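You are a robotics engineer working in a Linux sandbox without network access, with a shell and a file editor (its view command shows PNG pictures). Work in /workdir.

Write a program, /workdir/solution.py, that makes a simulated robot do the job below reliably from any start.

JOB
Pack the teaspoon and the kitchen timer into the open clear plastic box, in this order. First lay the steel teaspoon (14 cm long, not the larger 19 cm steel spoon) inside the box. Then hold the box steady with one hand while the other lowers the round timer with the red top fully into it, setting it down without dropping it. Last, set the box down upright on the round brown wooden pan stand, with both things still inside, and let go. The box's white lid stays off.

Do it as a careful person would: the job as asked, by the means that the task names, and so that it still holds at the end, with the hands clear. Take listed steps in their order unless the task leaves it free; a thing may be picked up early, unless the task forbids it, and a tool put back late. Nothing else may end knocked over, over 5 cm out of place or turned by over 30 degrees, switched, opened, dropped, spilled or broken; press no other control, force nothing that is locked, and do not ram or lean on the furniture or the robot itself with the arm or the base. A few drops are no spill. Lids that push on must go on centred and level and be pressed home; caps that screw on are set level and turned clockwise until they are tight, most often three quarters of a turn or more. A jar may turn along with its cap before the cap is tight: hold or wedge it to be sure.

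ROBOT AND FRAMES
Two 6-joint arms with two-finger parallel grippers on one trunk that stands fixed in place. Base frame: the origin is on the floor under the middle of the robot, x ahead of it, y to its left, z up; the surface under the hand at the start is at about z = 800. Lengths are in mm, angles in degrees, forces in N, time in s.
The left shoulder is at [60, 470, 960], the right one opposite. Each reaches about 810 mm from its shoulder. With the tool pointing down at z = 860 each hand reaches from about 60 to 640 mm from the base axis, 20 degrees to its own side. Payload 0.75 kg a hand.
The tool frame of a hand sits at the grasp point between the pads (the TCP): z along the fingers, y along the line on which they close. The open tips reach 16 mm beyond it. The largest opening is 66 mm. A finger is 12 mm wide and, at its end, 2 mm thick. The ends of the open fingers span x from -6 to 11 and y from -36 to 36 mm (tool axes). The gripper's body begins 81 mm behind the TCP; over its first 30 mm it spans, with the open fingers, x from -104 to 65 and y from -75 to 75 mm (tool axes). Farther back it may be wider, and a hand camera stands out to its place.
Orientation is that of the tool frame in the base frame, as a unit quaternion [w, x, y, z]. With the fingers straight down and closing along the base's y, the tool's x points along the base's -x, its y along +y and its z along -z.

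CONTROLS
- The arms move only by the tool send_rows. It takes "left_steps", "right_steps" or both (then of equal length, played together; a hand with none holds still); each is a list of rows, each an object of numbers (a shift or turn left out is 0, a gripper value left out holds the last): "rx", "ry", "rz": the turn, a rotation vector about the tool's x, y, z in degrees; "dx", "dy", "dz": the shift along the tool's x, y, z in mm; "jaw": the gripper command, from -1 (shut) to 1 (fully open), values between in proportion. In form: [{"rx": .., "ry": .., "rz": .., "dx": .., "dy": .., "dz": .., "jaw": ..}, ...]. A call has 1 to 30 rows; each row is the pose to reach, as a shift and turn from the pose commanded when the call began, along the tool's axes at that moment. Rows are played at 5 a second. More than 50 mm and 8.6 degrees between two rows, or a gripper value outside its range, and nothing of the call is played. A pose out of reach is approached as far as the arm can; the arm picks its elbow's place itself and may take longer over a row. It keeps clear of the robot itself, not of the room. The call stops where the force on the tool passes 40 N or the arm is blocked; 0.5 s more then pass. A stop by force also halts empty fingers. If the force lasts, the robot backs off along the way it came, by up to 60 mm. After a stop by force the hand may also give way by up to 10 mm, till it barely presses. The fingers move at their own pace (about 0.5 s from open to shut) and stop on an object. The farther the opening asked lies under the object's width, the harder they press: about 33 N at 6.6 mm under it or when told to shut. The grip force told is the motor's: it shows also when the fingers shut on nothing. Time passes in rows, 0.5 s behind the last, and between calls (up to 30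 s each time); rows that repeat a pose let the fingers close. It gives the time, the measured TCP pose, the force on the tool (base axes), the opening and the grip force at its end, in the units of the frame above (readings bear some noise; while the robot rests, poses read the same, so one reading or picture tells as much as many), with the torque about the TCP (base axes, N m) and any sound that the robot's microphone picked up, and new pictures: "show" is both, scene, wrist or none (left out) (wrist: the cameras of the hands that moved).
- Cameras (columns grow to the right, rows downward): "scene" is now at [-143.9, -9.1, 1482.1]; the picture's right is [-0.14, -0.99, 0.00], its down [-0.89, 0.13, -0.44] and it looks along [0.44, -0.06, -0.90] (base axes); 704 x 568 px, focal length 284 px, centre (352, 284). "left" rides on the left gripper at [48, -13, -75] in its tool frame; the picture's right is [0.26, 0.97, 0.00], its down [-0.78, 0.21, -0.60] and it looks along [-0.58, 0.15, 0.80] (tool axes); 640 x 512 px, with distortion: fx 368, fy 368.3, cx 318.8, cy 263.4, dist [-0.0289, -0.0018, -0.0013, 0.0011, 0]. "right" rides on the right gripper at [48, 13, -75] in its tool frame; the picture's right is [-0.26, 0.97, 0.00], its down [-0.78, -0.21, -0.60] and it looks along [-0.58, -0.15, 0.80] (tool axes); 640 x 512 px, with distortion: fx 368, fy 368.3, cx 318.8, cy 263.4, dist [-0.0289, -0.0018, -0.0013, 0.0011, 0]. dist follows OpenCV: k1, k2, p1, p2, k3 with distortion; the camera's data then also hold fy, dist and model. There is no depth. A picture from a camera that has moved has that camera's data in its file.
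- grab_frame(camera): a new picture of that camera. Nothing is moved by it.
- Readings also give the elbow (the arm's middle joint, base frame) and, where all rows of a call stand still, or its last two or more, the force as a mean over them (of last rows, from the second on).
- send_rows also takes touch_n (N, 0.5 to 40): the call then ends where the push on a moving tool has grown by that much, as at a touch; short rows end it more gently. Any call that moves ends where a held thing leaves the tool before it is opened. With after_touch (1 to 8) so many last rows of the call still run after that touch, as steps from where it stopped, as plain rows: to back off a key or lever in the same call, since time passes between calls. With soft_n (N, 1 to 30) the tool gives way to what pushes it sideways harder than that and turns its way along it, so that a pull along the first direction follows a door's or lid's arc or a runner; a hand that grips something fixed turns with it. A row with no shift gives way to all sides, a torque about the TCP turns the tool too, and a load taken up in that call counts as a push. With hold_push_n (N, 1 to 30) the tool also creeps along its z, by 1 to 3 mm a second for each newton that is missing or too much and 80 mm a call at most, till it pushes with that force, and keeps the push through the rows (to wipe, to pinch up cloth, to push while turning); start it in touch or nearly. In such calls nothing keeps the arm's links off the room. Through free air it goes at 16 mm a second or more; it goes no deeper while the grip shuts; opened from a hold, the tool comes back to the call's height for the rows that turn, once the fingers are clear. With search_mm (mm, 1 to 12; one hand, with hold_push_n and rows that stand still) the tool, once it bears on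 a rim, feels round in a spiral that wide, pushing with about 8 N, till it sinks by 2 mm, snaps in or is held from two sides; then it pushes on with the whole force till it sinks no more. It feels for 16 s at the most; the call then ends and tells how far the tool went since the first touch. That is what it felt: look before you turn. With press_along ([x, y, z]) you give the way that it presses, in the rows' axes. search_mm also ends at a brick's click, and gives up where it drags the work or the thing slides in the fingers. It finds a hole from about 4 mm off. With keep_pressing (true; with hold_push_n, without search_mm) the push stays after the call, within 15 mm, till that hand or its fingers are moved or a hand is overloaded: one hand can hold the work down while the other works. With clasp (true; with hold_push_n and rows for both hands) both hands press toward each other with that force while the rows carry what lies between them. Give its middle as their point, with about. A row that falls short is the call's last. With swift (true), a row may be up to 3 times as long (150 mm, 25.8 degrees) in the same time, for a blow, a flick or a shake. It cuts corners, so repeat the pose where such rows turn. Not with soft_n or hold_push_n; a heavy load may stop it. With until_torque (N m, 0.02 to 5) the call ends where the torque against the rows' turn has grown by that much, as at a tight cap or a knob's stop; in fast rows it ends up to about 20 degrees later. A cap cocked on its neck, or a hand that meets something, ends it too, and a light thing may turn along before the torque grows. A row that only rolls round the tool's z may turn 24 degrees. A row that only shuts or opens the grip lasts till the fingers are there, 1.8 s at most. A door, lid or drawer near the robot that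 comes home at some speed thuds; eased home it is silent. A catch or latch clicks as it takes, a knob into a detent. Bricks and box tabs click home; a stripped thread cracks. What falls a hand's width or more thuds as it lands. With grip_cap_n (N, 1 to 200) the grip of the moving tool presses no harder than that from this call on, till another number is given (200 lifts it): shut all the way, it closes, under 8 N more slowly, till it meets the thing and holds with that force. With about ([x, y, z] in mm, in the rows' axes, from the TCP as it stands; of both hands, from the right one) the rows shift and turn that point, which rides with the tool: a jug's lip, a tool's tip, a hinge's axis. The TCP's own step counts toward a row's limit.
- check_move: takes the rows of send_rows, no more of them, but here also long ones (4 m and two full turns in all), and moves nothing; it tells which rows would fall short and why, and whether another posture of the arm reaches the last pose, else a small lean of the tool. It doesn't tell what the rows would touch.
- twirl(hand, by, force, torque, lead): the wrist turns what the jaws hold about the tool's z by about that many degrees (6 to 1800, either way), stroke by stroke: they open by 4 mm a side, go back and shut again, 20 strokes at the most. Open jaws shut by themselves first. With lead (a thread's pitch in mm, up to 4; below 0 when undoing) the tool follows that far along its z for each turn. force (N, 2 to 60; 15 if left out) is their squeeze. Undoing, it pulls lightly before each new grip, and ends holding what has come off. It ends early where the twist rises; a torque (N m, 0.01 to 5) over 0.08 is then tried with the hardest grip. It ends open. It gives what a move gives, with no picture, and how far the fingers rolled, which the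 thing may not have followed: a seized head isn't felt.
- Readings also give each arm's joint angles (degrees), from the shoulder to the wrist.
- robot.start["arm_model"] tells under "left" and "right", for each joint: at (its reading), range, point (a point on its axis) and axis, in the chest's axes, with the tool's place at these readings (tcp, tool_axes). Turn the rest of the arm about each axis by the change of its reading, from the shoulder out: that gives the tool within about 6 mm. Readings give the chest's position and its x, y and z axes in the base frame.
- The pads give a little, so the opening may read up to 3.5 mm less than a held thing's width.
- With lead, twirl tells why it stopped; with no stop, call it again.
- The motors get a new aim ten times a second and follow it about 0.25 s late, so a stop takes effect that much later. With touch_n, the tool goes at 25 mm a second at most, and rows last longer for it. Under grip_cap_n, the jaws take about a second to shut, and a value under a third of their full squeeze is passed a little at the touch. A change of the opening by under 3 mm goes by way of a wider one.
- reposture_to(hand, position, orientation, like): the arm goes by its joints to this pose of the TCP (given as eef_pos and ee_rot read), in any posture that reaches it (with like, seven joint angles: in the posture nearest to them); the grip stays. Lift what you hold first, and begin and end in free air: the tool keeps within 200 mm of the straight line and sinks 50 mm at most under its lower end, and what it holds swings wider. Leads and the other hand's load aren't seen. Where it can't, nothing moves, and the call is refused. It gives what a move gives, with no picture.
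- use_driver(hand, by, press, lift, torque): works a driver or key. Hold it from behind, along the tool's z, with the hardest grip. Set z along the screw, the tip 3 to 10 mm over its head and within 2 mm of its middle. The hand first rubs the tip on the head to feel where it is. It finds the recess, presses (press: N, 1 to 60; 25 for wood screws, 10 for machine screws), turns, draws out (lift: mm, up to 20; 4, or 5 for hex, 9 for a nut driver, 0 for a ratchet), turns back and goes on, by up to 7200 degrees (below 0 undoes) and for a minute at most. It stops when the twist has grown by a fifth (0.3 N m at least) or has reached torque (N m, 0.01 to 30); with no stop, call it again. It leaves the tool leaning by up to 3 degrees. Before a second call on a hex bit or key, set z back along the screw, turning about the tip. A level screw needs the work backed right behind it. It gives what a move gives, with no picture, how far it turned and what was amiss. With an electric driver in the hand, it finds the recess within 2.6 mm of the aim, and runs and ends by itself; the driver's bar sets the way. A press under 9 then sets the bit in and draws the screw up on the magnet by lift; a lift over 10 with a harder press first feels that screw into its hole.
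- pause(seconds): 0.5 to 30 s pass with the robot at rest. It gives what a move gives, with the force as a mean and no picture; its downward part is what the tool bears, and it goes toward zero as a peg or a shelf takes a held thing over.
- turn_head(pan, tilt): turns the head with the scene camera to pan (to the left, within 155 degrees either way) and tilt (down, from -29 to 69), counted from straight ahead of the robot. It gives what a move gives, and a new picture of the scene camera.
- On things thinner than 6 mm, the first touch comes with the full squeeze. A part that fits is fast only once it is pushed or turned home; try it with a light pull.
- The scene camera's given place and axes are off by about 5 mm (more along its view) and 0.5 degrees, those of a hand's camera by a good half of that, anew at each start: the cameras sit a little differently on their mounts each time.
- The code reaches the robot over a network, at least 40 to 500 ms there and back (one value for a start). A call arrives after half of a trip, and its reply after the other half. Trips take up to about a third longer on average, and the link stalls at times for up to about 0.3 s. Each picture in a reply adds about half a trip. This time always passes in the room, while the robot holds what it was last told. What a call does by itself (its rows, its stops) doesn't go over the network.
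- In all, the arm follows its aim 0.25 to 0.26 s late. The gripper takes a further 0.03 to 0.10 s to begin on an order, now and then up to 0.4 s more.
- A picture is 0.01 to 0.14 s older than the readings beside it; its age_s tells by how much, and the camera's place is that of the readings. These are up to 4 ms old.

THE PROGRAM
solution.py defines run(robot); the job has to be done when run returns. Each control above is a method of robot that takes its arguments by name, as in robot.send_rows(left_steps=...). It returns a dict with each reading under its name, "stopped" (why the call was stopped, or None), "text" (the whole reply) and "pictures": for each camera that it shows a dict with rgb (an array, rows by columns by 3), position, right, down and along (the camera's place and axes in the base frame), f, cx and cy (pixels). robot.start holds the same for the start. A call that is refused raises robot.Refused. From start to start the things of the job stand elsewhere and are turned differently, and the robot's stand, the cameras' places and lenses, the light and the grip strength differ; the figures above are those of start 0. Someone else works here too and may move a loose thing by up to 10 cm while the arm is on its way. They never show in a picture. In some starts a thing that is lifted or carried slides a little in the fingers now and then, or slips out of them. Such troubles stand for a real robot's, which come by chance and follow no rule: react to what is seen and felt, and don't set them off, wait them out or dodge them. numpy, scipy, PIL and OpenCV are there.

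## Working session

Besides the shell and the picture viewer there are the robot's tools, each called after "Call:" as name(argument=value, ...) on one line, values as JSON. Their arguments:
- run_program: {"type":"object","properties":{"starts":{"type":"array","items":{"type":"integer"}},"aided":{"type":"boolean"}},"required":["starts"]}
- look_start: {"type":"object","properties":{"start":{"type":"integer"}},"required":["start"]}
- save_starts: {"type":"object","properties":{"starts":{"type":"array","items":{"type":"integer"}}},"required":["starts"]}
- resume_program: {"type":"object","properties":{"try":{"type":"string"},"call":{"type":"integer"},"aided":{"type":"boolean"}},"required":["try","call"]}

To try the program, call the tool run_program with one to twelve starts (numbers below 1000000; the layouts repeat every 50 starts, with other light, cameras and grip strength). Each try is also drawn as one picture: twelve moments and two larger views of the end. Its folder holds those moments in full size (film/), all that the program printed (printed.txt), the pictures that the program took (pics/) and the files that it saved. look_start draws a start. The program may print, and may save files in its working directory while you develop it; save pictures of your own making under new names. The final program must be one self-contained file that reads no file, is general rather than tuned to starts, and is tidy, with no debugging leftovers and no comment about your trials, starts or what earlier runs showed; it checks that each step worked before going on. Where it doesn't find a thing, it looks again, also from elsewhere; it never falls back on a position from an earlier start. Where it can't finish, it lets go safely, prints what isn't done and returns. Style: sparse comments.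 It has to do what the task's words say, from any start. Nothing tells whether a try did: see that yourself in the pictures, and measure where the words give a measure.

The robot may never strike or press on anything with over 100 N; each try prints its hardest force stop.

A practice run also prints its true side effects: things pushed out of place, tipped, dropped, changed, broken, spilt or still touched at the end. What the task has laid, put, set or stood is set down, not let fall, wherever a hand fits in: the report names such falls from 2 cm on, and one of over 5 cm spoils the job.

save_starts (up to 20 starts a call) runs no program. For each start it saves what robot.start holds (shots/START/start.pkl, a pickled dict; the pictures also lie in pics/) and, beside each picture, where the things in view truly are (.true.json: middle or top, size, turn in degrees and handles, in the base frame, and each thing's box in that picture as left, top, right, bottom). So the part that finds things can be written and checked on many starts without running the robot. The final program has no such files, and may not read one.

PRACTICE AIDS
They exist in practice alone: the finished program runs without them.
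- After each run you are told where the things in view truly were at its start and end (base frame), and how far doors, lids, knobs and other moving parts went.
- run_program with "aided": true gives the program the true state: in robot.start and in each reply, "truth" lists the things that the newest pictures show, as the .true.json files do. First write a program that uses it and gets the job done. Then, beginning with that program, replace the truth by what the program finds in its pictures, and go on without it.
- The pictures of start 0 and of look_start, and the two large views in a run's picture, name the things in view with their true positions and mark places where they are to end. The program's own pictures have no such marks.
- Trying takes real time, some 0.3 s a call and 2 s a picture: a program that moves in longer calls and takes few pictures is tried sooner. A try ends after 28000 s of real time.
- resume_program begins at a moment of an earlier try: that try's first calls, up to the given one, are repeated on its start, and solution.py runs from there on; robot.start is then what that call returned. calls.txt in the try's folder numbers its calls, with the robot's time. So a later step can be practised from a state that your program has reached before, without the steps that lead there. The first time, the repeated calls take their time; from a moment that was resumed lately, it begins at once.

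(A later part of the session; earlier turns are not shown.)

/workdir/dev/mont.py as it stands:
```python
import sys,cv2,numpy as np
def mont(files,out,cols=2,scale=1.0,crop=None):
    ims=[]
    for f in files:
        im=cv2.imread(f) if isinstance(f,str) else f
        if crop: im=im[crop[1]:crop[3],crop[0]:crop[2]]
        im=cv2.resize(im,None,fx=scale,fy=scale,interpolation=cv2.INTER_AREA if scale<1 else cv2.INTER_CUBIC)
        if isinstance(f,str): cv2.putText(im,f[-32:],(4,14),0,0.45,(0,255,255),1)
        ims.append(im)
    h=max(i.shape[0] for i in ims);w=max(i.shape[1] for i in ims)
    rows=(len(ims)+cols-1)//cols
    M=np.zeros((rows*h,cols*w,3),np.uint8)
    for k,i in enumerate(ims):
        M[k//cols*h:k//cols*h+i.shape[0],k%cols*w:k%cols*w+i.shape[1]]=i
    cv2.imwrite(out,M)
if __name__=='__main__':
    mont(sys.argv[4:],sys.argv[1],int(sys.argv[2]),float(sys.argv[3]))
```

Call:
run_program(starts=[0], aided=true)

```text
start 0: the program ran to its end; ended at 52 s after 41 calls; force stops 0; side effects: none; picture: runs/003_start0/film.png
truly, at the start (base frame, mm): teaspoon middle [378.0, 26.0, 807.0], turned 13.0 degrees; food box middle [333.0, -111.0, 830.0], turned -39.0 degrees; kitchen timer middle [445.0, -331.0, 817.0], turned 25.0 degrees; wooden pan stand middle [299.0, 251.0, 807.0], turned -107.0 degrees; dial middle [445.0, -331.0, 848.0], turned to 0.0 degrees (shut 0.0, open 355.0); black grape middle [537.0, 170.0, 812.0], turned -111.0 degrees; green grape middle [532.0, 193.0, 812.0], turned -24.0 degrees; green grape middle [549.0, 148.0, 812.0], turned 82.0 degrees; black grape middle [566.0, 132.0, 812.0], turned 69.0 degrees; orange segment middle [565.0, 163.0, 812.0], turned 141.0 degrees; banana slice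 middle [552.0, -3.0, 818.0], turned 30.0 degrees; orange segment middle [554.0, 212.0, 811.0], turned 95.0 degrees; banana slice middle [552.0, -3.0, 809.0], turned 21.0 degrees; banana slice middle [542.0, -37.0, 818.0], turned -84.0 degrees; green grape middle [589.0, 178.0, 812.0], turned -51.0 degrees; round cake mould middle [595.0, -285.0, 829.0], turned -90.0 degrees
truly, at the end (base frame, mm): teaspoon middle [378.0, 26.0, 807.0], turned 13.0 degrees; food box middle [333.0, -111.0, 830.0], turned -39.0 degrees; kitchen timer middle [445.0, -331.0, 817.0], turned 25.0 degrees; wooden pan stand middle [299.0, 251.0, 807.0], turned -107.0 degrees; green grape middle [532.0, 193.0, 812.0], turned -24.0 degrees; black grape middle [537.0, 170.0, 812.0], turned -111.0 degrees; green grape middle [549.0, 148.0, 812.0], turned 82.0 degrees; orange segment middle [554.0, 212.0, 811.0], turned 95.0 degrees; black grape middle [566.0, 132.0, 812.0], turned 69.0 degrees; orange segment middle [565.0, 163.0, 812.0], turned 141.0 degrees; green grape middle [589.0, 178.0, 812.0], turned -51.0 degrees; apple wedge middle [584.0, 226.0, 813.0], turned -82.0 degrees; banana slice middle [552.0, -3.0, 818.0], turned 30.0 degrees; banana slice middle [552.0, -3.0, 809.0], turned 21.0 degrees; orange segment middle [606.0, 136.0, 811.0], turned 41.0 degrees; green grape middle [590.0, 259.0, 812.0], turned -23.0 degrees
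truly, parts that move: dial turns from 0 (shut) to 355 (open) degrees: 0 at the start, 0 to 0 on the way, 0 at the end; kitchen scale tare button slides from 0 (shut) to 2 (open) mm: -0 at the start, -0 to -0 on the way, -0 at the end; left burner knob turns from 0 (shut) to 140 (open) degrees: 0 at the start, 0 to 0 on the way, 0 at the end
', 'truth', 'pictures'])
taken
dict_keys(['stopped', 'text', 'taken', 'truth', 'pictures'])
timer right t=4.1 cmd [ 440. -305. 1010.] err [-0.2  0.8  0.9] rot [ 0.1  0.1 -0. ] F [-23.4, -7.0, -6.5] w 66.0 g 0.1 stop None
timer right t=5.8 cmd [ 439.9 -315.5  940.9] err [1.5 1.2 4.9] rot [0.4 0.  0. ] F [2.1, 1.4, 5.9] w 66.0 g 0.1 stop None
timer right t=8.0 cmd [ 365.4 -311.   943. ] err [ 0.5 -1.9 -5.6] rot [-0.3  1.6 -0.1] F [15.1, 6.2, 0.2] w 66.0 g 0.0 stop None
timer right t=9.5 cmd [ 388.6 -317.   911. ] err [-3.6  0.6  1.6] rot [0.  0.7 0. ] F [-12.0, -4.6, 1.1] w 66.0 g 0.1 stop None
timer right t=11.6 cmd [ 352.6 -315.5  877.6] err [-0.  -1.3 -3.1] rot [-0.8  0.9 -0.5] F [10.2, 7.7, -4.6] w 66.0 g 0.1 stop None
 right t=13.6 cmd [ 380. -250. 1000.] err [-1.3 -1.9  1.9] rot [ 0.1 -0.1  0.3] F [-12.1, -7.1, -6.1] w 66.0 g 0.1 stop None
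box right t=16.1 cmd [ 345.5  -87.7 1008. ] err [-1.5 -2.8  0.9] rot [-0.7  0.3  0.6] F [-12.3, -12.4, -2.6] w 66.0 g 0.0 stop None
box right t=18.3 cmd [280.2 -40.5 949. ] err [ 0.  -2.3  1.2] rot [-0.4  0.2  0.1] F [-3.0, -7.7, 1.6] w 66.0 g 0.1 stop None
box right t=22.0 cmd [ 262.5 -163.8  949. ] err [-1.3  0.5 -6.8] rot [-1.7  0.7 -0.1] F [8.3, 14.9, 0.8] w 66.0 g 0.0 stop None
box right t=23.9 cmd [ 238.6 -193.4  902.7] err [ 0.3 -1.6 -3.7] rot [-1.2  0.7 -0.3] F [8.4, 10.9, -1.0] w 66.0 g 0.0 stop None
 right t=26.7 cmd [ 340. -280. 1050.] err [-2.4 -1.2  3.1] rot [0.  0.  0.6] F [-10.7, -6.7, -7.4] w 66.0 g 0.1 stop None
spoon left t=29.3 cmd [377.6   5.4 940.5] err [-5.4 33.5 18.9] rot [ 0.4 -5.3 -1.3] F [-1.9, 2.0, 2.7] w 66.0 g 0.1 stop None
spoon left t=31.5 cmd [320.9  -3.1 889. ] err [-3.7 38.4 -3.8] rot [ 2.6 -3.4 -1.9] F [11.1, -19.4, -1.7] w 66.0 g 0.0 stop None
spoon left t=35.2 cmd [348.9  83.1 889. ] err [-3.4 34.4  2.7] rot [ 2.2 -3.5 -1.8] F [9.7, -15.0, -2.0] w 66.0 g 0.1 stop None
spoon left t=37.3 cmd [341.5 115.2 839.4] err [ 1.6 36.5  7.9] rot [ 1.2 -3.7 -2. ] F [9.9, -9.4, -4.9] w 66.0 g 0.1 stop None
 left t=40.8 cmd [ 350.  120. 1000.] err [-9.1 35.4 18.2] rot [ 0.8 -4.8 -1.8] F [-9.1, 11.5, -6.5] w 66.0 g 0.2 stop None
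hand right t=44.8 cmd [ 313.5 -115.  1082.2] err [-2.6 -2.1  1.3] rot [-0.3  0.   0. ] F [-11.5, -7.0, -5.0] w 66.0 g 0.0 stop None
 left t=48.5 cmd [ 350.  120. 1000.] err [-8.6 34.3 17.3] rot [ 0.5 -4.7 -1.5] F [2.1, -2.4, 3.1] w 66.0 g 0.1 stop None
 left t=51.0 cmd [ 350.  120. 1000.] err [-8.8 34.3 16.9] rot [ 0.6 -4.7 -1.7] F [-0.2, 0.2, 2.3] w 0.0 g 23.8 stop None
```

```bash
cd /workdir; ls runs/003_start0 runs/003_start0/pics; head -40 runs/003_start0/printed.txt | cut -c1-700; head -5 runs/003_start0/calls.txt | cut -c1-300; F=(runs/003_start0/pics/*.png); python3 dev/mont.py /tmp/m1.png 3 1 ${F[@]:4:9}; python3 dev/mont.py /tmp/m2.png 3 0.95 ${F[@]:13:11}
```

```text
runs/003_start0:
calls.txt
film
film.png
log.pkl
pics
printed.txt
solution.py

runs/003_start0/pics:
000_left.json
000_left.png
000_right.json
000_right.png
000_scene.json
000_scene.png
002_left.json
002_left.png
004_right.json
004_right.png
007_right.json
007_right.png
009_right.json
009_right.png
011_right.json
011_right.png
014_right.json
014_right.png
017_right.json
017_right.png
020_right.json
020_right.png
022_right.json
022_right.png
025_right.json
025_right.png
029_left.json
029_left.png
031_left.json
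031_left.png
034_left.json
034_left.png
036_left.json
036_left.png
039_scene.json
039_scene.png
041_right.json
041_right.png
044_right.json
044_right.png
045_left.json
045_left.png
047_right.json
047_right.png
048_left.json
048_left.png
049_scene.json
049_scene.png
dict_keys(['stopped', 'text', 'time', 'left_eef_pos', 'left_ee_rot', 'left_force', 'left_wrist_torque', 'left_width', 'left_grip_force', 'left_joint angles', 'left_elbow', 'right_eef_pos', 'right_ee_rot', 'right_force', 'right_wrist_torque', 'right_width', 'right_grip_force', 'right_joint angles', 'right_elbow', 'chest position', 'chest axes', 'head pan, tilt', 'truth', 'pictures', 'arm_model'])
[{'name': 'teaspoon', 'centre': [378.0, 26.0, 807.0], 'size': [140.0, 29.0, 14.0], 'yaw': 13.0, 'tilt': 0, 'foot_top_z': [800.0, 814.0], 'handles': [[359.0, 22.0, 807.0]]}, {'name': 'food box', 'centre': [333.0, -111.0, 830.0], 'size': [162.0, 90.0, 61.0], 'yaw': -39.0, 'tilt': 0, 'foot_top_z': [800.0, 861.0]}, {'name': 'kitchen timer', 'centre': [445.0, -331.0, 817.0], 'size': [62.0, 62.0, 34.0], 'yaw': 25.0, 'tilt': 0, 'foot_top_z': [800.0, 834.0]}, {'name': 'wooden pan stand', 'centre': [299.0, 251.0, 807.0], 'size': [144.0, 144.0, 13.0], 'yaw': -107.0, 'tilt': 0, 'foot_top_z': [800.0, 813.
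away left t=1.8 cmd [ 330.  250. 1050.] err [ 1.8 -1.1 -3.2] rot [0.8 1.1 0. ] F [11.7, -10.4, 5.1] w 66.0 g 0.2 stop None
time: 1.8
left_eef_pos: [331.8, 248.9, 1046.8]
left_ee_rot: [-0.01, 0.0, 1.0, 0.007]
left_force: [11.7, -10.4, 5.1]
left_wrist_torque: [0.35, 0.25, 0.02]
left_width: 66.0
left_grip_force: 0.2
left_joint angles: [39.0, -0.7, 0.0, 93.5, 0.2, 88.7, 38.9]
left_elbow: [103.0, 435.0, 1261.0]
right_eef_pos: [338.8, -245.3, 1071.1]
right_ee_rot: [-0.004, -0.001, 1.0, -0.003]
right_force: [-4.9, -4.5, -5.2]
right_wrist_torque: [0.27, -0.29, 0.0]
right_width: 66.0
right_grip_force: 0.0
right_joint angles: [38.8, 0.1, 0.0, 87.8, 0.1, 92.6, 38.7]
right_elbow: [107.0, -432.0, 1260.0]
left joints allow a turn about the tool's z of: [210.0, -130.0]
chest position: [0.1, -0.0, 960.0]
chest axes: [[1.0, 0.0, 0.0], [0.0, 1.0, 0.0], [0.0, 0.0, 1.0]]
head pan, tilt: [-8.2, 63.8]
dict_keys(['stopped', 'text', 'time', 'left_eef_pos', 'left_ee_rot', 'left_force', 'left_wrist_torque', 'left_width', 'left_grip_force', 'left_joint angles', 'left_elbow', 'right_eef_pos', 'right_ee_rot', 'right_force', 'right_wrist_torque', 'right_width', 'right_grip_force', 'right_joint angles', 'right_elbow', "left joints allow a turn about the tool's z of", 'chest position', 'chest axes', 'head pan, tilt', 'truth', 'pictures'])
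taken
dict_keys(['stopped', 'text', 'taken', 'truth', 'pictures'])
timer right t=4.1 cmd [ 440. -305. 1010.] err [-0.2  0.8  0.9] rot [ 0.1  0.1 -0. ] F [-23.4, -7.0, -6.5] w 66.0 g 0.1 stop None
timer right t=5.8 cmd [ 439.9 -315.5  940.9] err [1.5 1.2 4.9] rot [0.4 0.  0. ] F [2.1, 1.4, 5.9] w 66.0 g 0.1 stop None
timer right t=8.0 cmd [ 365.4 -311.   943. ] err [ 0.5 -1.9 -5.6] rot [-0.3  1.6 -0.1] F [15.1, 6.2, 0.2] w 66.0 g 0.0 stop None
timer right t=9.5 cmd [ 388.6 -317.   911. ] err [-3.6  0.6  1.6] rot [0.  0.7 0. ] F [-12.0, -4.6, 1.1] w 66.0 g 0.1 stop None
timer right t=11.6 cmd [ 352.6 -315.5  877.6] err [-0.  -1.3 -3.1] rot [-0.8  0.9 -0.5] F [10.2, 7.7, -4.6] w 66.0 g 0.1 stop None
 right t=13.6 cmd [ 380. -250. 1000.] err [-1.3 -1.9  1.9] rot [ 0.1 -0.1  0.3] F [-12.1, -7.1, -6.1] w 66.0 g 0.1 stop None
box right t=16.1 cmd [ 345.5  -87.7 1008. ] err [-1.5 -2.8  0.9] rot [-0.7  0.3  0.6] F [-12.3, -12.4, -2.6] w 66.0 g 0.0 stop None
box right t=18.3 cmd [280.2 -40.5 949. ] err [ 0.  -2.3  1.2] rot [-0.4  0.2  0.1] F [-3.0, -7.7, 1.6] w 66.0 g 0.1 stop None
box right t=22.0 cmd [ 262.5 -163.8  949. ] err [-1.3  0.5 -6.8] rot [-1.7  0.7 -0.1] F [8.3, 14.9, 0.8] w 66.0 g 0.0 stop None
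box right t=23.9 cmd [ 238.6 -193.4  902.7] err [ 0.3 -1.6 -3.7] rot [-1.2  0.7 -0.3] F [8.4, 10.9, -1.0] w 66.0 g 0.0 stop None
 right t=26.7 cmd [ 340. -280. 1050.] err [-2.4 -1.2  3.1] rot [0.  0.  0.6] F [-10.7, -6.7, -7.4] w 66.0 g 0.1 stop None
spoon left t=29.3 cmd [377.6   5.4 940.5] err [-5.4 33.5 18.9] rot [ 0.4 -5.3 -1.3] F [-1.9, 2.0, 2.7] w 66.0 g 0.1 stop None
spoon left t=31.5 cmd [320.9  -3.1 889. ] err [-3.7 38.4 -3.8] rot [ 2.6 -3.4 -1.9] F [11.1, -19.4, -1.7] w 66.0 g 0.0 stop None
1 1.8 s send_rows
2 1.9 s grab_frame
3 4.1 s send_rows
4 4.2 s grab_frame
5 5.8 s send_rows
```

View /tmp/m1.png

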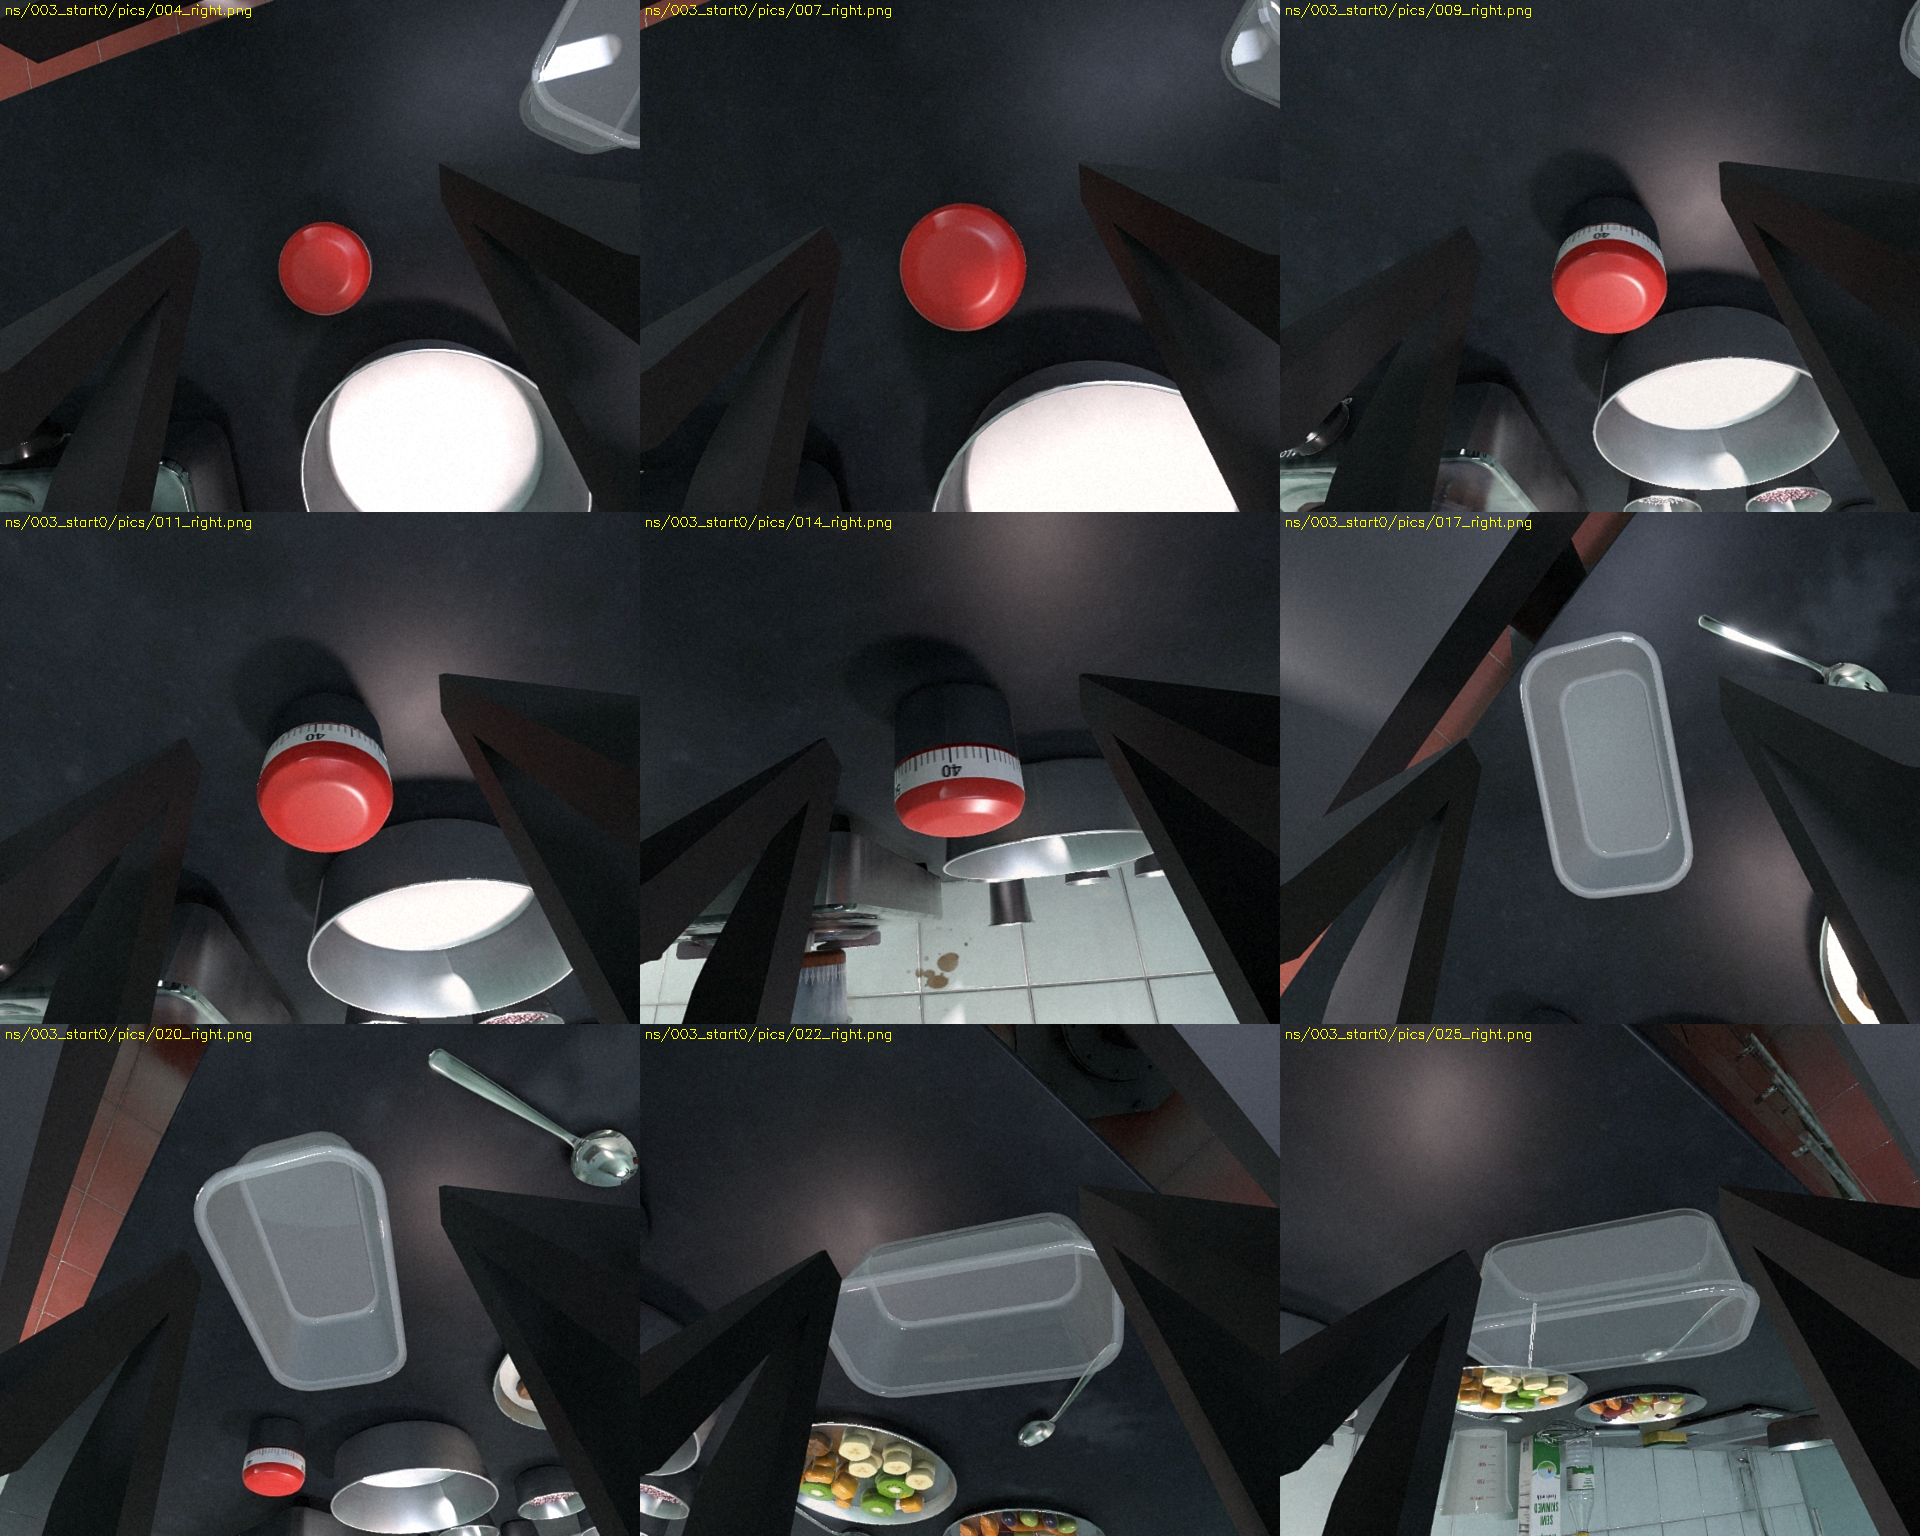

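View /tmp/m2.png

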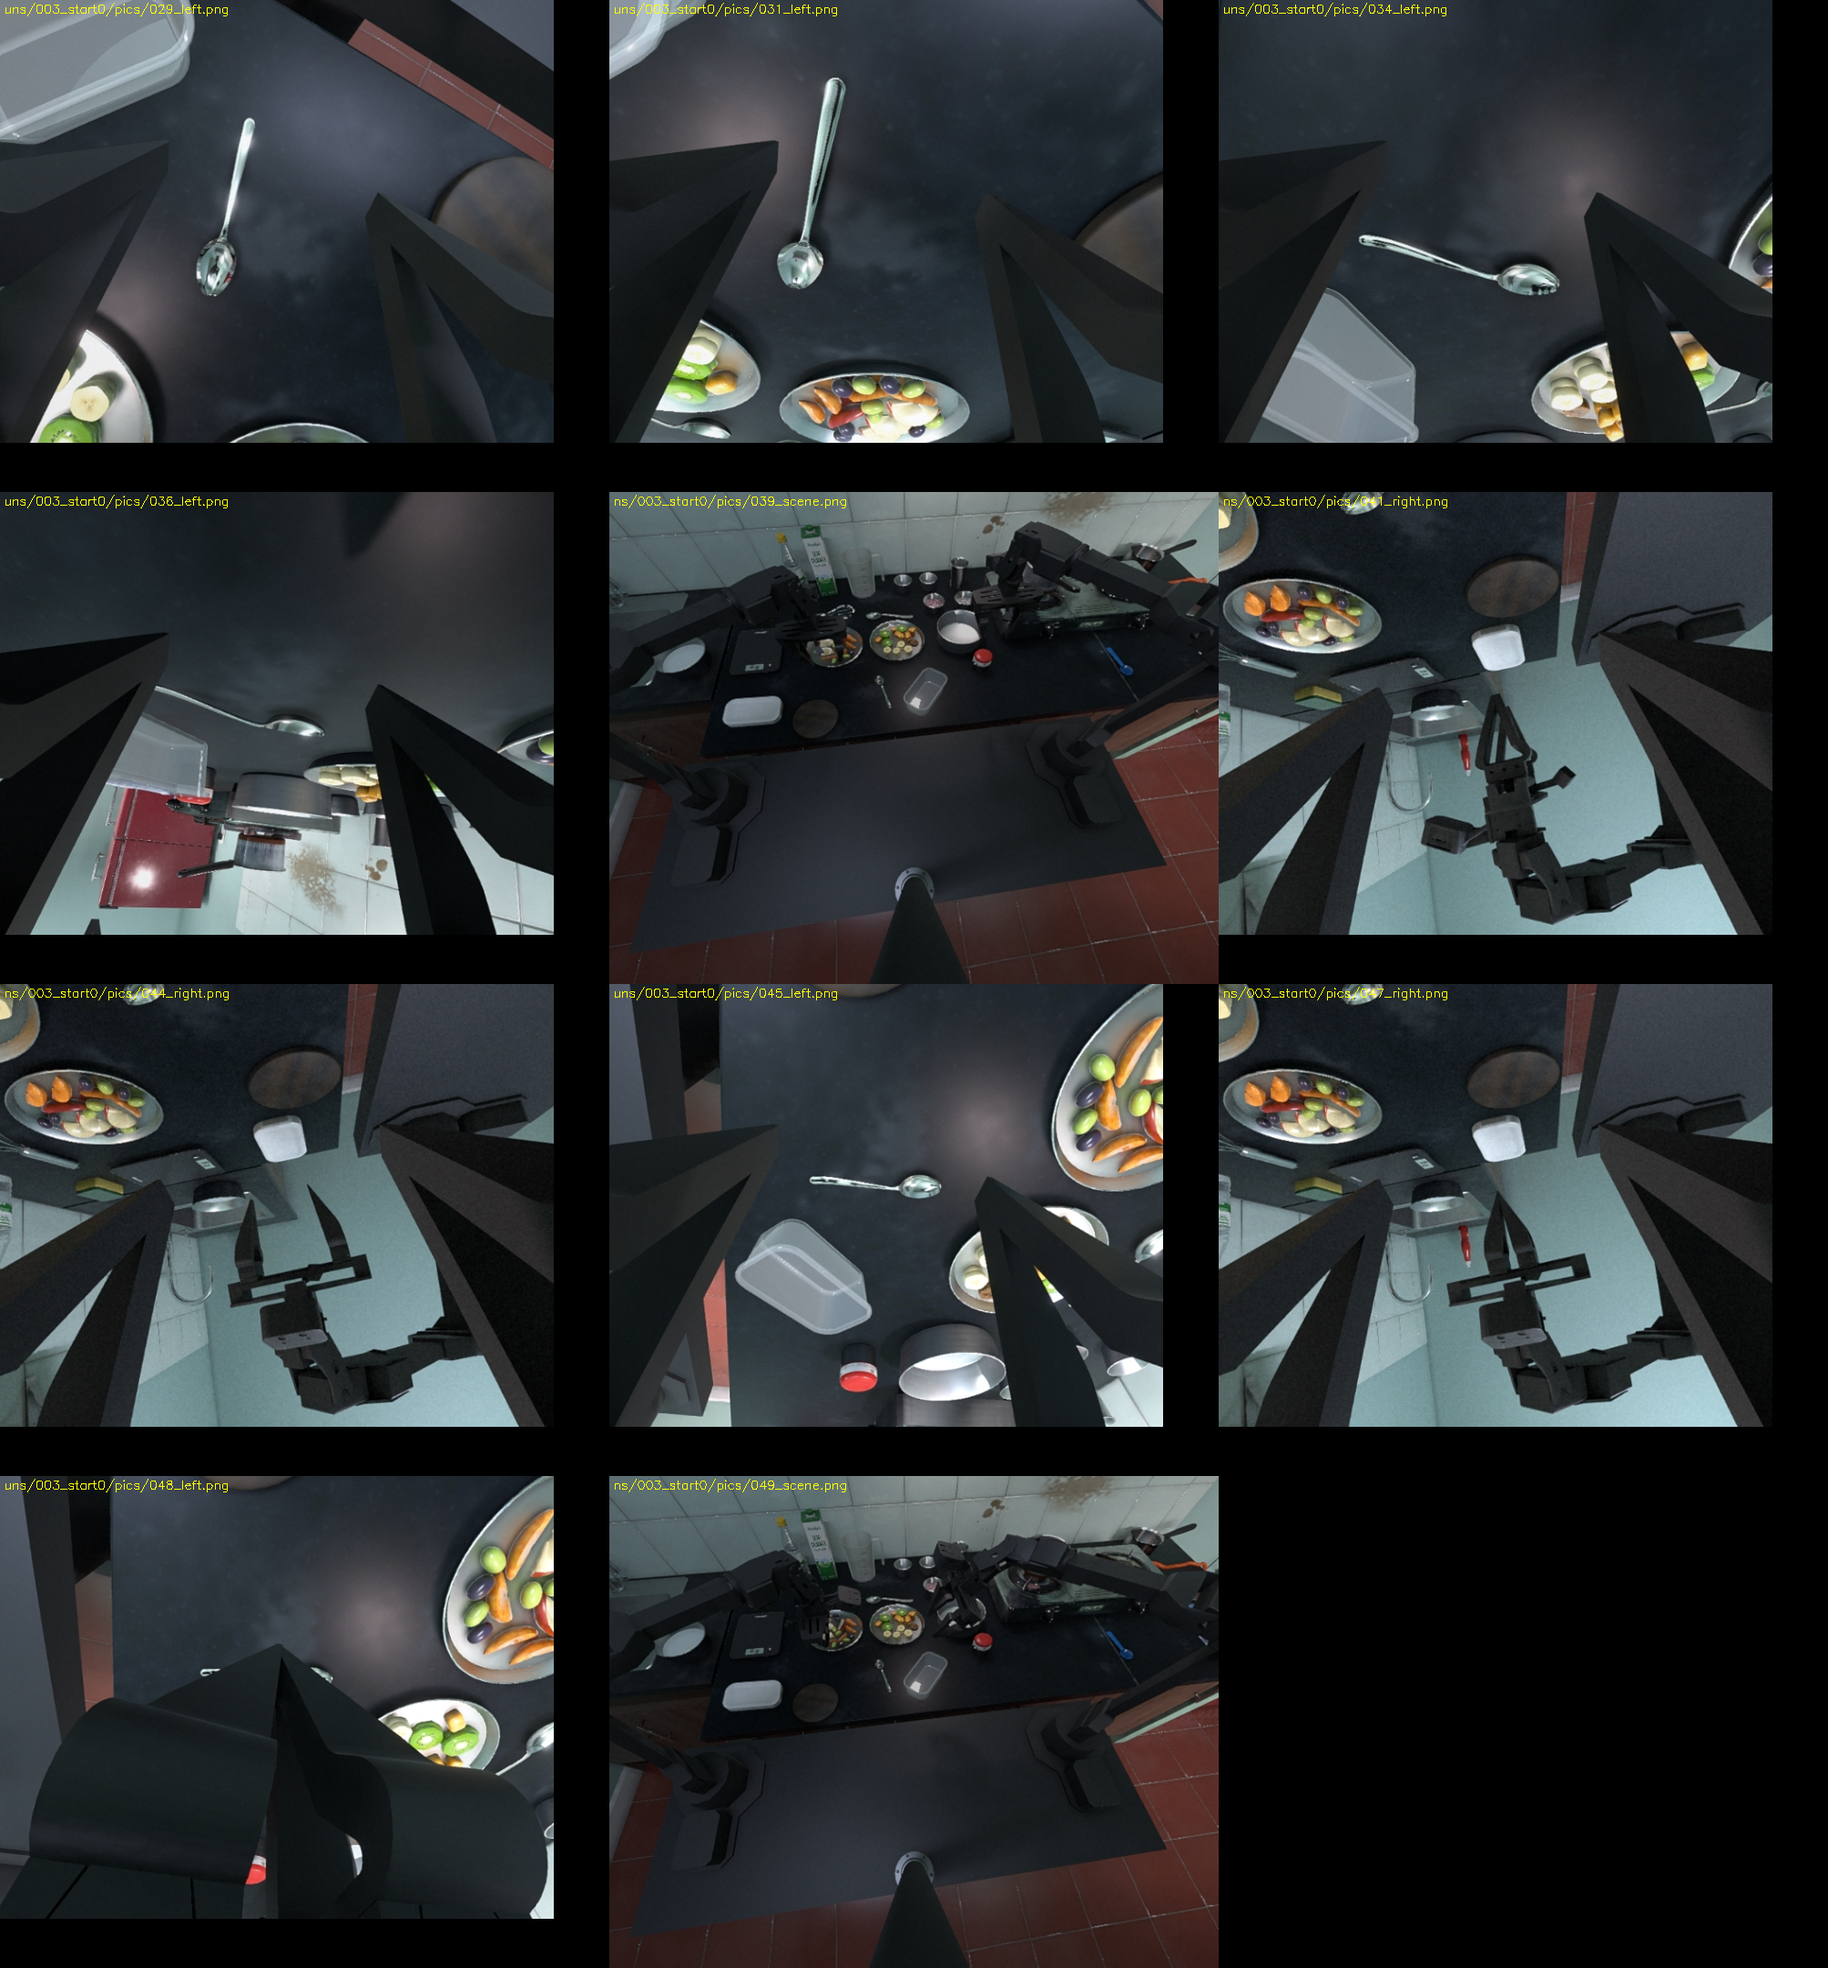

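```bash
cd /workdir && python3 - <<'E'
import cv2,numpy as np,pickle
L=pickle.load(open('runs/003_start0/log.pkl','rb'))
for t,r in L:
    if t=='spoon' and not r.get('pictures'): print(r['left_joint angles']); print([l for l in r['text'].split('\n') if ':' not in l or len(l)>75])
P='runs/003_start0/pics/'
def c(f,x0,y0,x1,y1,s):
    im=cv2.imread(P+f)[y0:y1,x0:x1]; im=cv2.resize(im,None,fx=s,fy=s,interpolation=cv2.INTER_CUBIC); return cv2.convertScaleAbs(im,alpha=1.7,beta=-20)
import sys; sys.path.insert(0,'dev'); from mont import mont
mont([c('017_right.png',180,110,480,400,2.2),c('025_right.png',180,150,500,380,2.1)[::-1,::-1],c('014_right.png',230,160,410,340,3.5)[::-1,::-1],c('036_left.png',160,190,400,310,2.8)[::-1,::-1],c('041_right.png',220,220,430,440,2.9)[::-1,::-1],c('044_right.png',240,220,450,440,2.9)[::-1,::-1]],'/tmp/m1.png',3)
E
```

```text
[44.7, 58.9, 0.0, 18.2, 29.2, 117.4, 66.4]
['left hand out of reach, approached as far as the arm can: row 9 (row 9: the arm is stretched; short by 10.0 mm and 1.0 degrees)']
[61.1, 34.8, 0.0, 72.4, -4.4, 73.4, 73.4]
[]
[52.8, 24.0, 0.0, 89.4, -4.5, 66.3, -24.2]
[]
[39.8, 13.8, 0.0, 125.1, 59.7, 21.5, -93.4]
[]
```

View /tmp/m1.png

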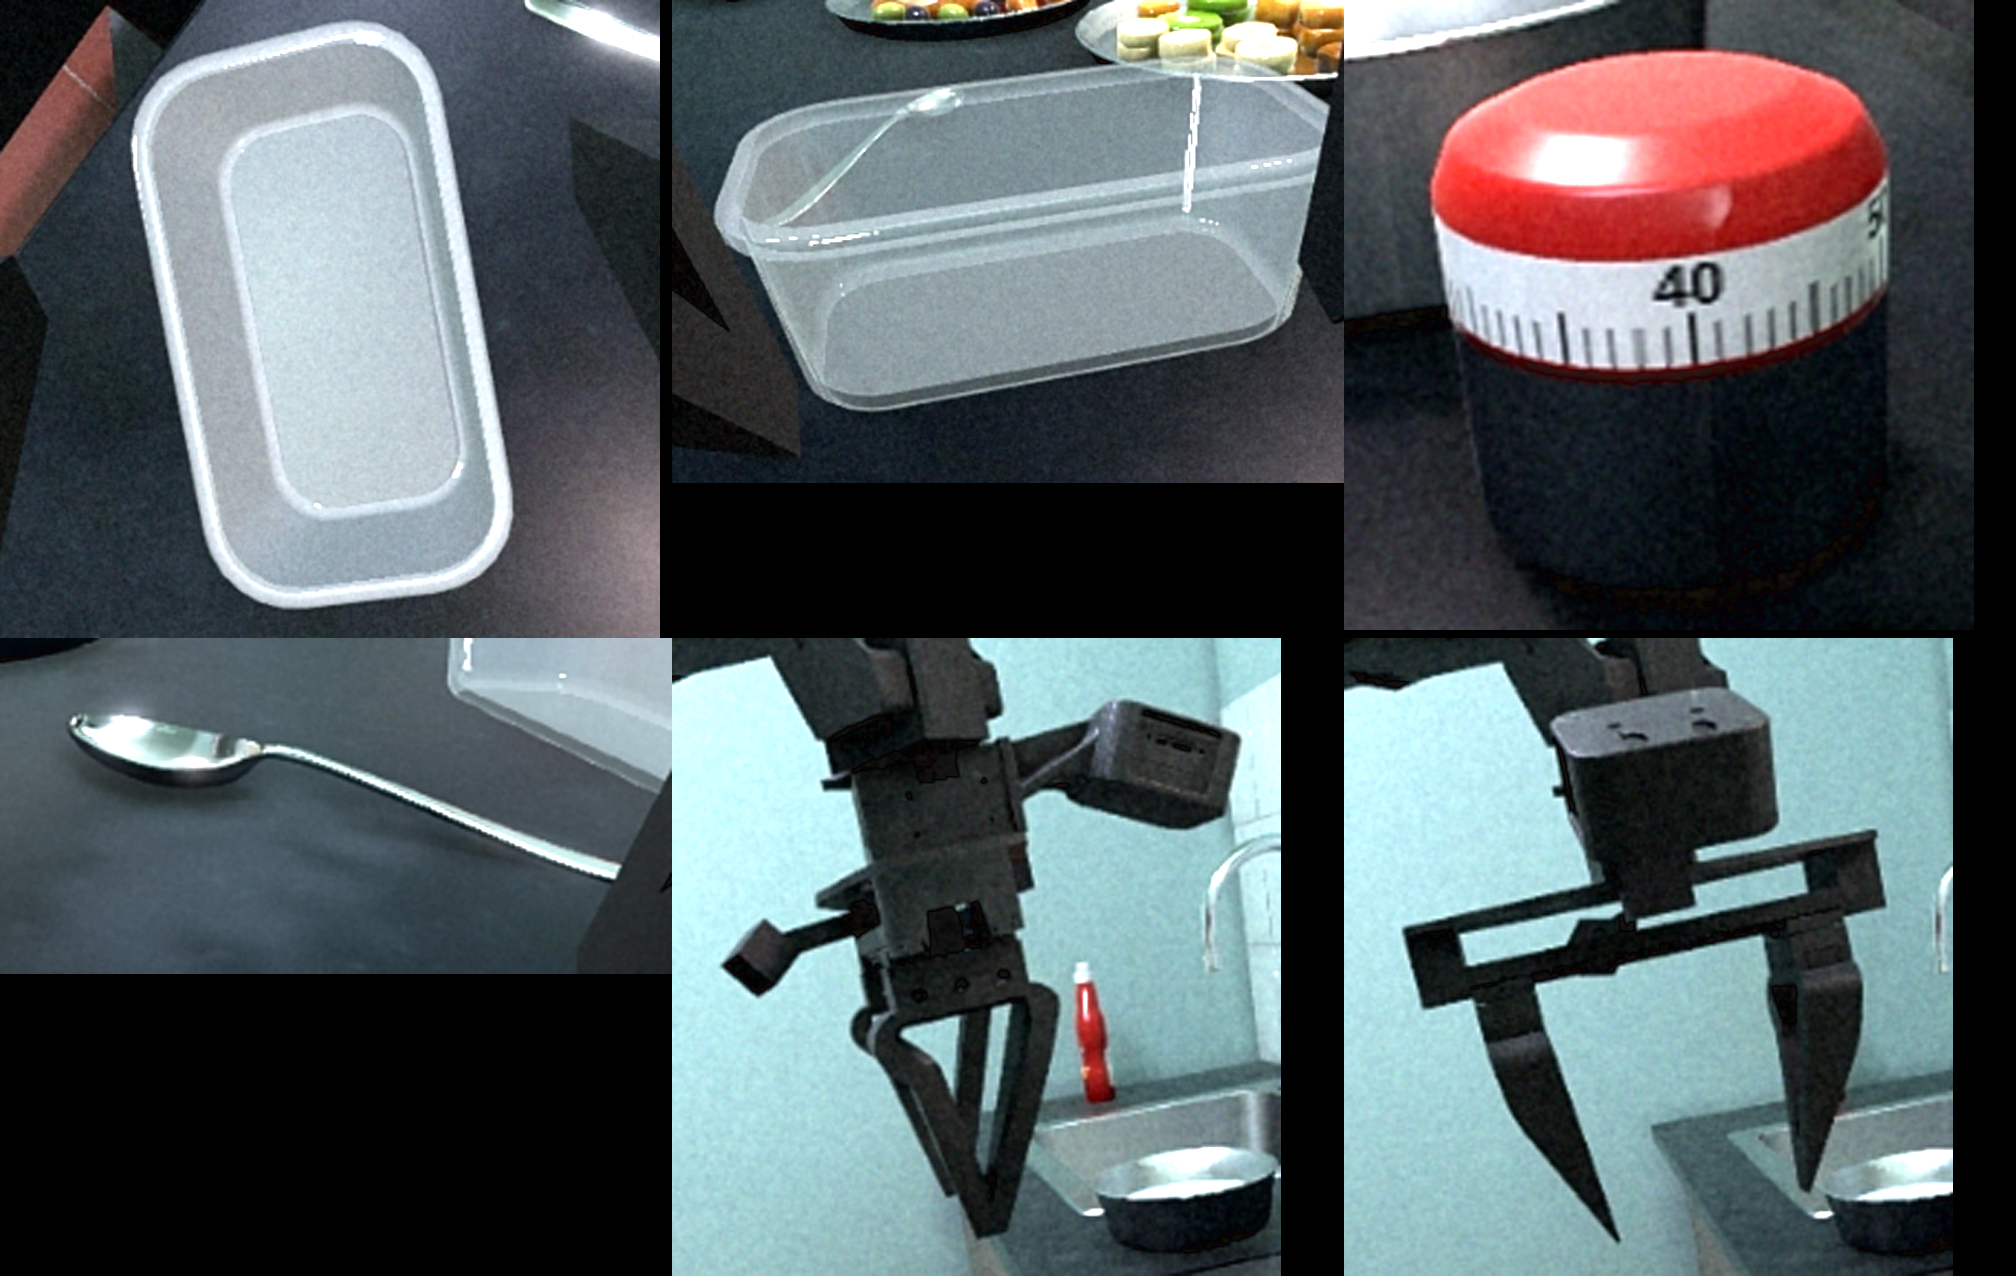

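```bash
cd /workdir
cat > dev/geo.py <<'E'
import numpy as np, cv2, pickle, json
from scipy.spatial.transform import Rotation as Rot
from scipy.optimize import least_squares
from scipy.ndimage import map_coordinates
def rz(a): return Rot.from_euler('z',a,degrees=True).as_matrix()
class Cam:
    def __init__(s,p):
        s.rgb=p['rgb']; s.p=np.array(p['position'],float)
        R=np.array([p['right'],p['down'],p['along']]).T; u,_,v=np.linalg.svd(R); s.R=u@v
        s.K=np.array([[p['f'],0,p['cx']],[0,p.get('fy',p['f']),p['cy']],[0,0,1]]); s.d=np.array(p.get('dist',np.zeros(5)),float)
    def pc(s,Q):
        x=Q[...,0]/Q[...,2];y=Q[...,1]/Q[...,2];r=x*x+y*y;k1,k2,p1,p2,k3=s.d
        g=1+r*(k1+r*(k2+r*k3))
        return np.stack([(x*g+2*p1*x*y+p2*(r+2*x*x))*s.K[0,0]+s.K[0,2],(y*g+p1*(r+2*y*y)+2*p2*x*y)*s.K[1,1]+s.K[1,2]],-1)
    def proj(s,P): return s.pc((np.asarray(P,float)-s.p)@s.R)
def ring(a,b,r,z,n=8,m=10):
    P=[]
    for k,(sx,sy) in enumerate(((1,1),(-1,1),(-1,-1),(1,-1))):
        t=np.radians(90*k+np.linspace(0,90,n))
        P.append(np.c_[sx*(a-r)+r*np.cos(t),sy*(b-r)+r*np.sin(t),np.full(n,z)])
    O=[]
    for k in range(4):
        O.append(P[k]); O.append(np.linspace(P[k][-1],P[(k+1)%4][0],m+2)[1:-1])
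    return np.vstack(O)
def truth(s):
    T={}
    for c in ('scene','left','right'):
        for t in json.load(open(f'/workdir/shots/{s}/pics/000_{c}.true.json'))['things']: T.setdefault(t['name'],t)
    return T
def start(s): return pickle.load(open(f'/workdir/shots/{s}/start.pkl','rb'))
E
python3 - <<'E'
import sys; sys.path.insert(0,'dev')
from geo import *; from mont import mont
ims=[]
for s in (6,10,14,18,20,23,25,26,32,33,35,37):
    c=Cam(start(s)['pictures']['scene'])
    X,Y=np.meshgrid(np.arange(760,130,-2.),np.arange(660,-660,-2.),indexing='ij')
    uv=c.proj(np.stack([X,Y,X*0+800],-1)).astype(np.float32)
    im=cv2.remap(c.rgb[...,::-1],uv[...,0],uv[...,1],cv2.INTER_CUBIC); im=(255*(im/255.)**0.75).astype(np.uint8)
    cv2.putText(im,str(s),(5,20),0,0.7,(0,255,255),2); ims.append(im)
mont(ims,'/tmp/m1.png',3)
for s in range(0,40,4):
    d=start(s); P=d['pictures']
    o=[]
    for h in ('left','right'):
        q=d[h+'_ee_rot'];R=Rot.from_quat(q[1:]+q[:1]).as_matrix(); c=Cam(P[h])
        o+=[(R.T@(c.p-d[h+'_eef_pos'])).round(1),Rot.from_matrix(R.T@c.R).as_rotvec(degrees=True).round(1),P[h]['f'],P[h]['cx'],P[h]['cy']]
    print(s,P['scene']['position'],P['scene']['f'],P['scene']['rgb'].shape,*o,d['left_eef_pos'],d['right_eef_pos'])
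E
```

```text
0 [-143.9   -9.1 1482.1] 283.5 (568, 704, 3) [ 47.6 -13.  -75.5] [-31.1 -23.9  72.4] 368.0 318.8 263.4 [ 48.3  12.6 -74.6] [-25.6 -33.3 100.8] 368.0 318.8 263.4 [335.7, 112.8, 1046.0] [339.0, -245.2, 1070.9]
4 [-1.4320e+02  9.0000e-01  1.4821e+03] 326.0 (568, 704, 3) [ 47.9 -13.  -74.9] [-31.1 -24.   72.4] 368.0 318.8 263.4 [ 48.5  12.6 -74.6] [-25.6 -33.4 100.7] 368.0 318.8 263.4 [318.9, 155.0, 1047.6] [340.7, -97.1, 1046.1]
8 [-127.6    4.1 1499.6] 338.5 (568, 704, 3) [ 48.3 -13.1 -74.8] [-31.2 -23.9  72.5] 368.0 318.8 263.4 [ 48.4  12.9 -74.5] [-25.6 -33.3 100.8] 368.0 318.8 263.4 [271.4, 102.6, 1089.5] [332.2, -124.3, 1046.0]
12 [-140.9   19.3 1487. ] 264.6 (568, 704, 3) [ 49.  -12.5 -75.2] [-31.1 -23.9  72.3] 368.0 318.8 263.4 [ 47.6  13.  -74.6] [-25.6 -33.3 100.7] 368.0 318.8 263.4 [328.2, 133.9, 1046.4] [325.7, -138.7, 1046.7]
16 [-140.8    4.5 1484.5] 350.7 (568, 704, 3) [ 48.2 -12.2 -75. ] [-31.1 -24.   72.6] 368.0 318.8 263.4 [ 47.9  12.8 -74.3] [-25.5 -33.3 100.9] 368.0 318.8 263.4 [311.2, 169.5, 1080.5] [277.8, -83.8, 1101.0]
20 [-130.4  -12.9 1497.1] 290.0 (568, 704, 3) [ 48.  -12.3 -74.6] [-31.1 -23.9  72.4] 368.0 318.8 263.4 [ 47.9  13.  -74.6] [-25.8 -33.3 100.8] 368.0 318.8 263.4 [364.4, 204.5, 1046.5] [339.6, -100.4, 1045.9]
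24 [-139.6   14.6 1487. ] 322.0 (568, 704, 3) [ 48.  -13.  -74.5] [-31.2 -24.   72.5] 368.0 318.8 263.4 [ 48.5  12.8 -74.7] [-25.6 -33.4 100.9] 368.0 318.8 263.4 [290.8, 203.5, 1136.8] [287.8, -36.0, 1045.7]
28 [-129.4   12.4 1498.4] 316.9 (568, 704, 3) [ 48.7 -12.6 -74.9] [-31.3 -23.9  72.4] 368.0 318.8 263.4 [ 48.2  12.9 -74.6] [-25.7 -33.3 100.7] 368.0 318.8 263.4 [315.5, 161.9, 1071.1] [328.6, -132.2, 1046.3]
32 [-1.3240e+02 -2.0000e-01  1.4933e+03] 286.1 (568, 704, 3) [ 48.6 -12.6 -74.7] [-31.3 -23.9  72.4] 368.0 318.8 263.4 [ 48.1  12.6 -74.5] [-25.8 -33.3 100.8] 368.0 318.8 263.4 [288.5, 28.4, 1044.9] [312.3, -278.7, 1135.9]
36 [-1.2850e+02  1.3000e+00  1.4983e+03] 296.0 (568, 704, 3) [ 48.5 -12.4 -75. ] [-31.1 -23.9  72.4] 368.0 318.8 263.4 [ 48.   12.8 -74.6] [-25.6 -33.3 100.8] 368.0 318.8 263.4 [343.1, 89.4, 1045.9] [269.2, -108.1, 1069.3]
```

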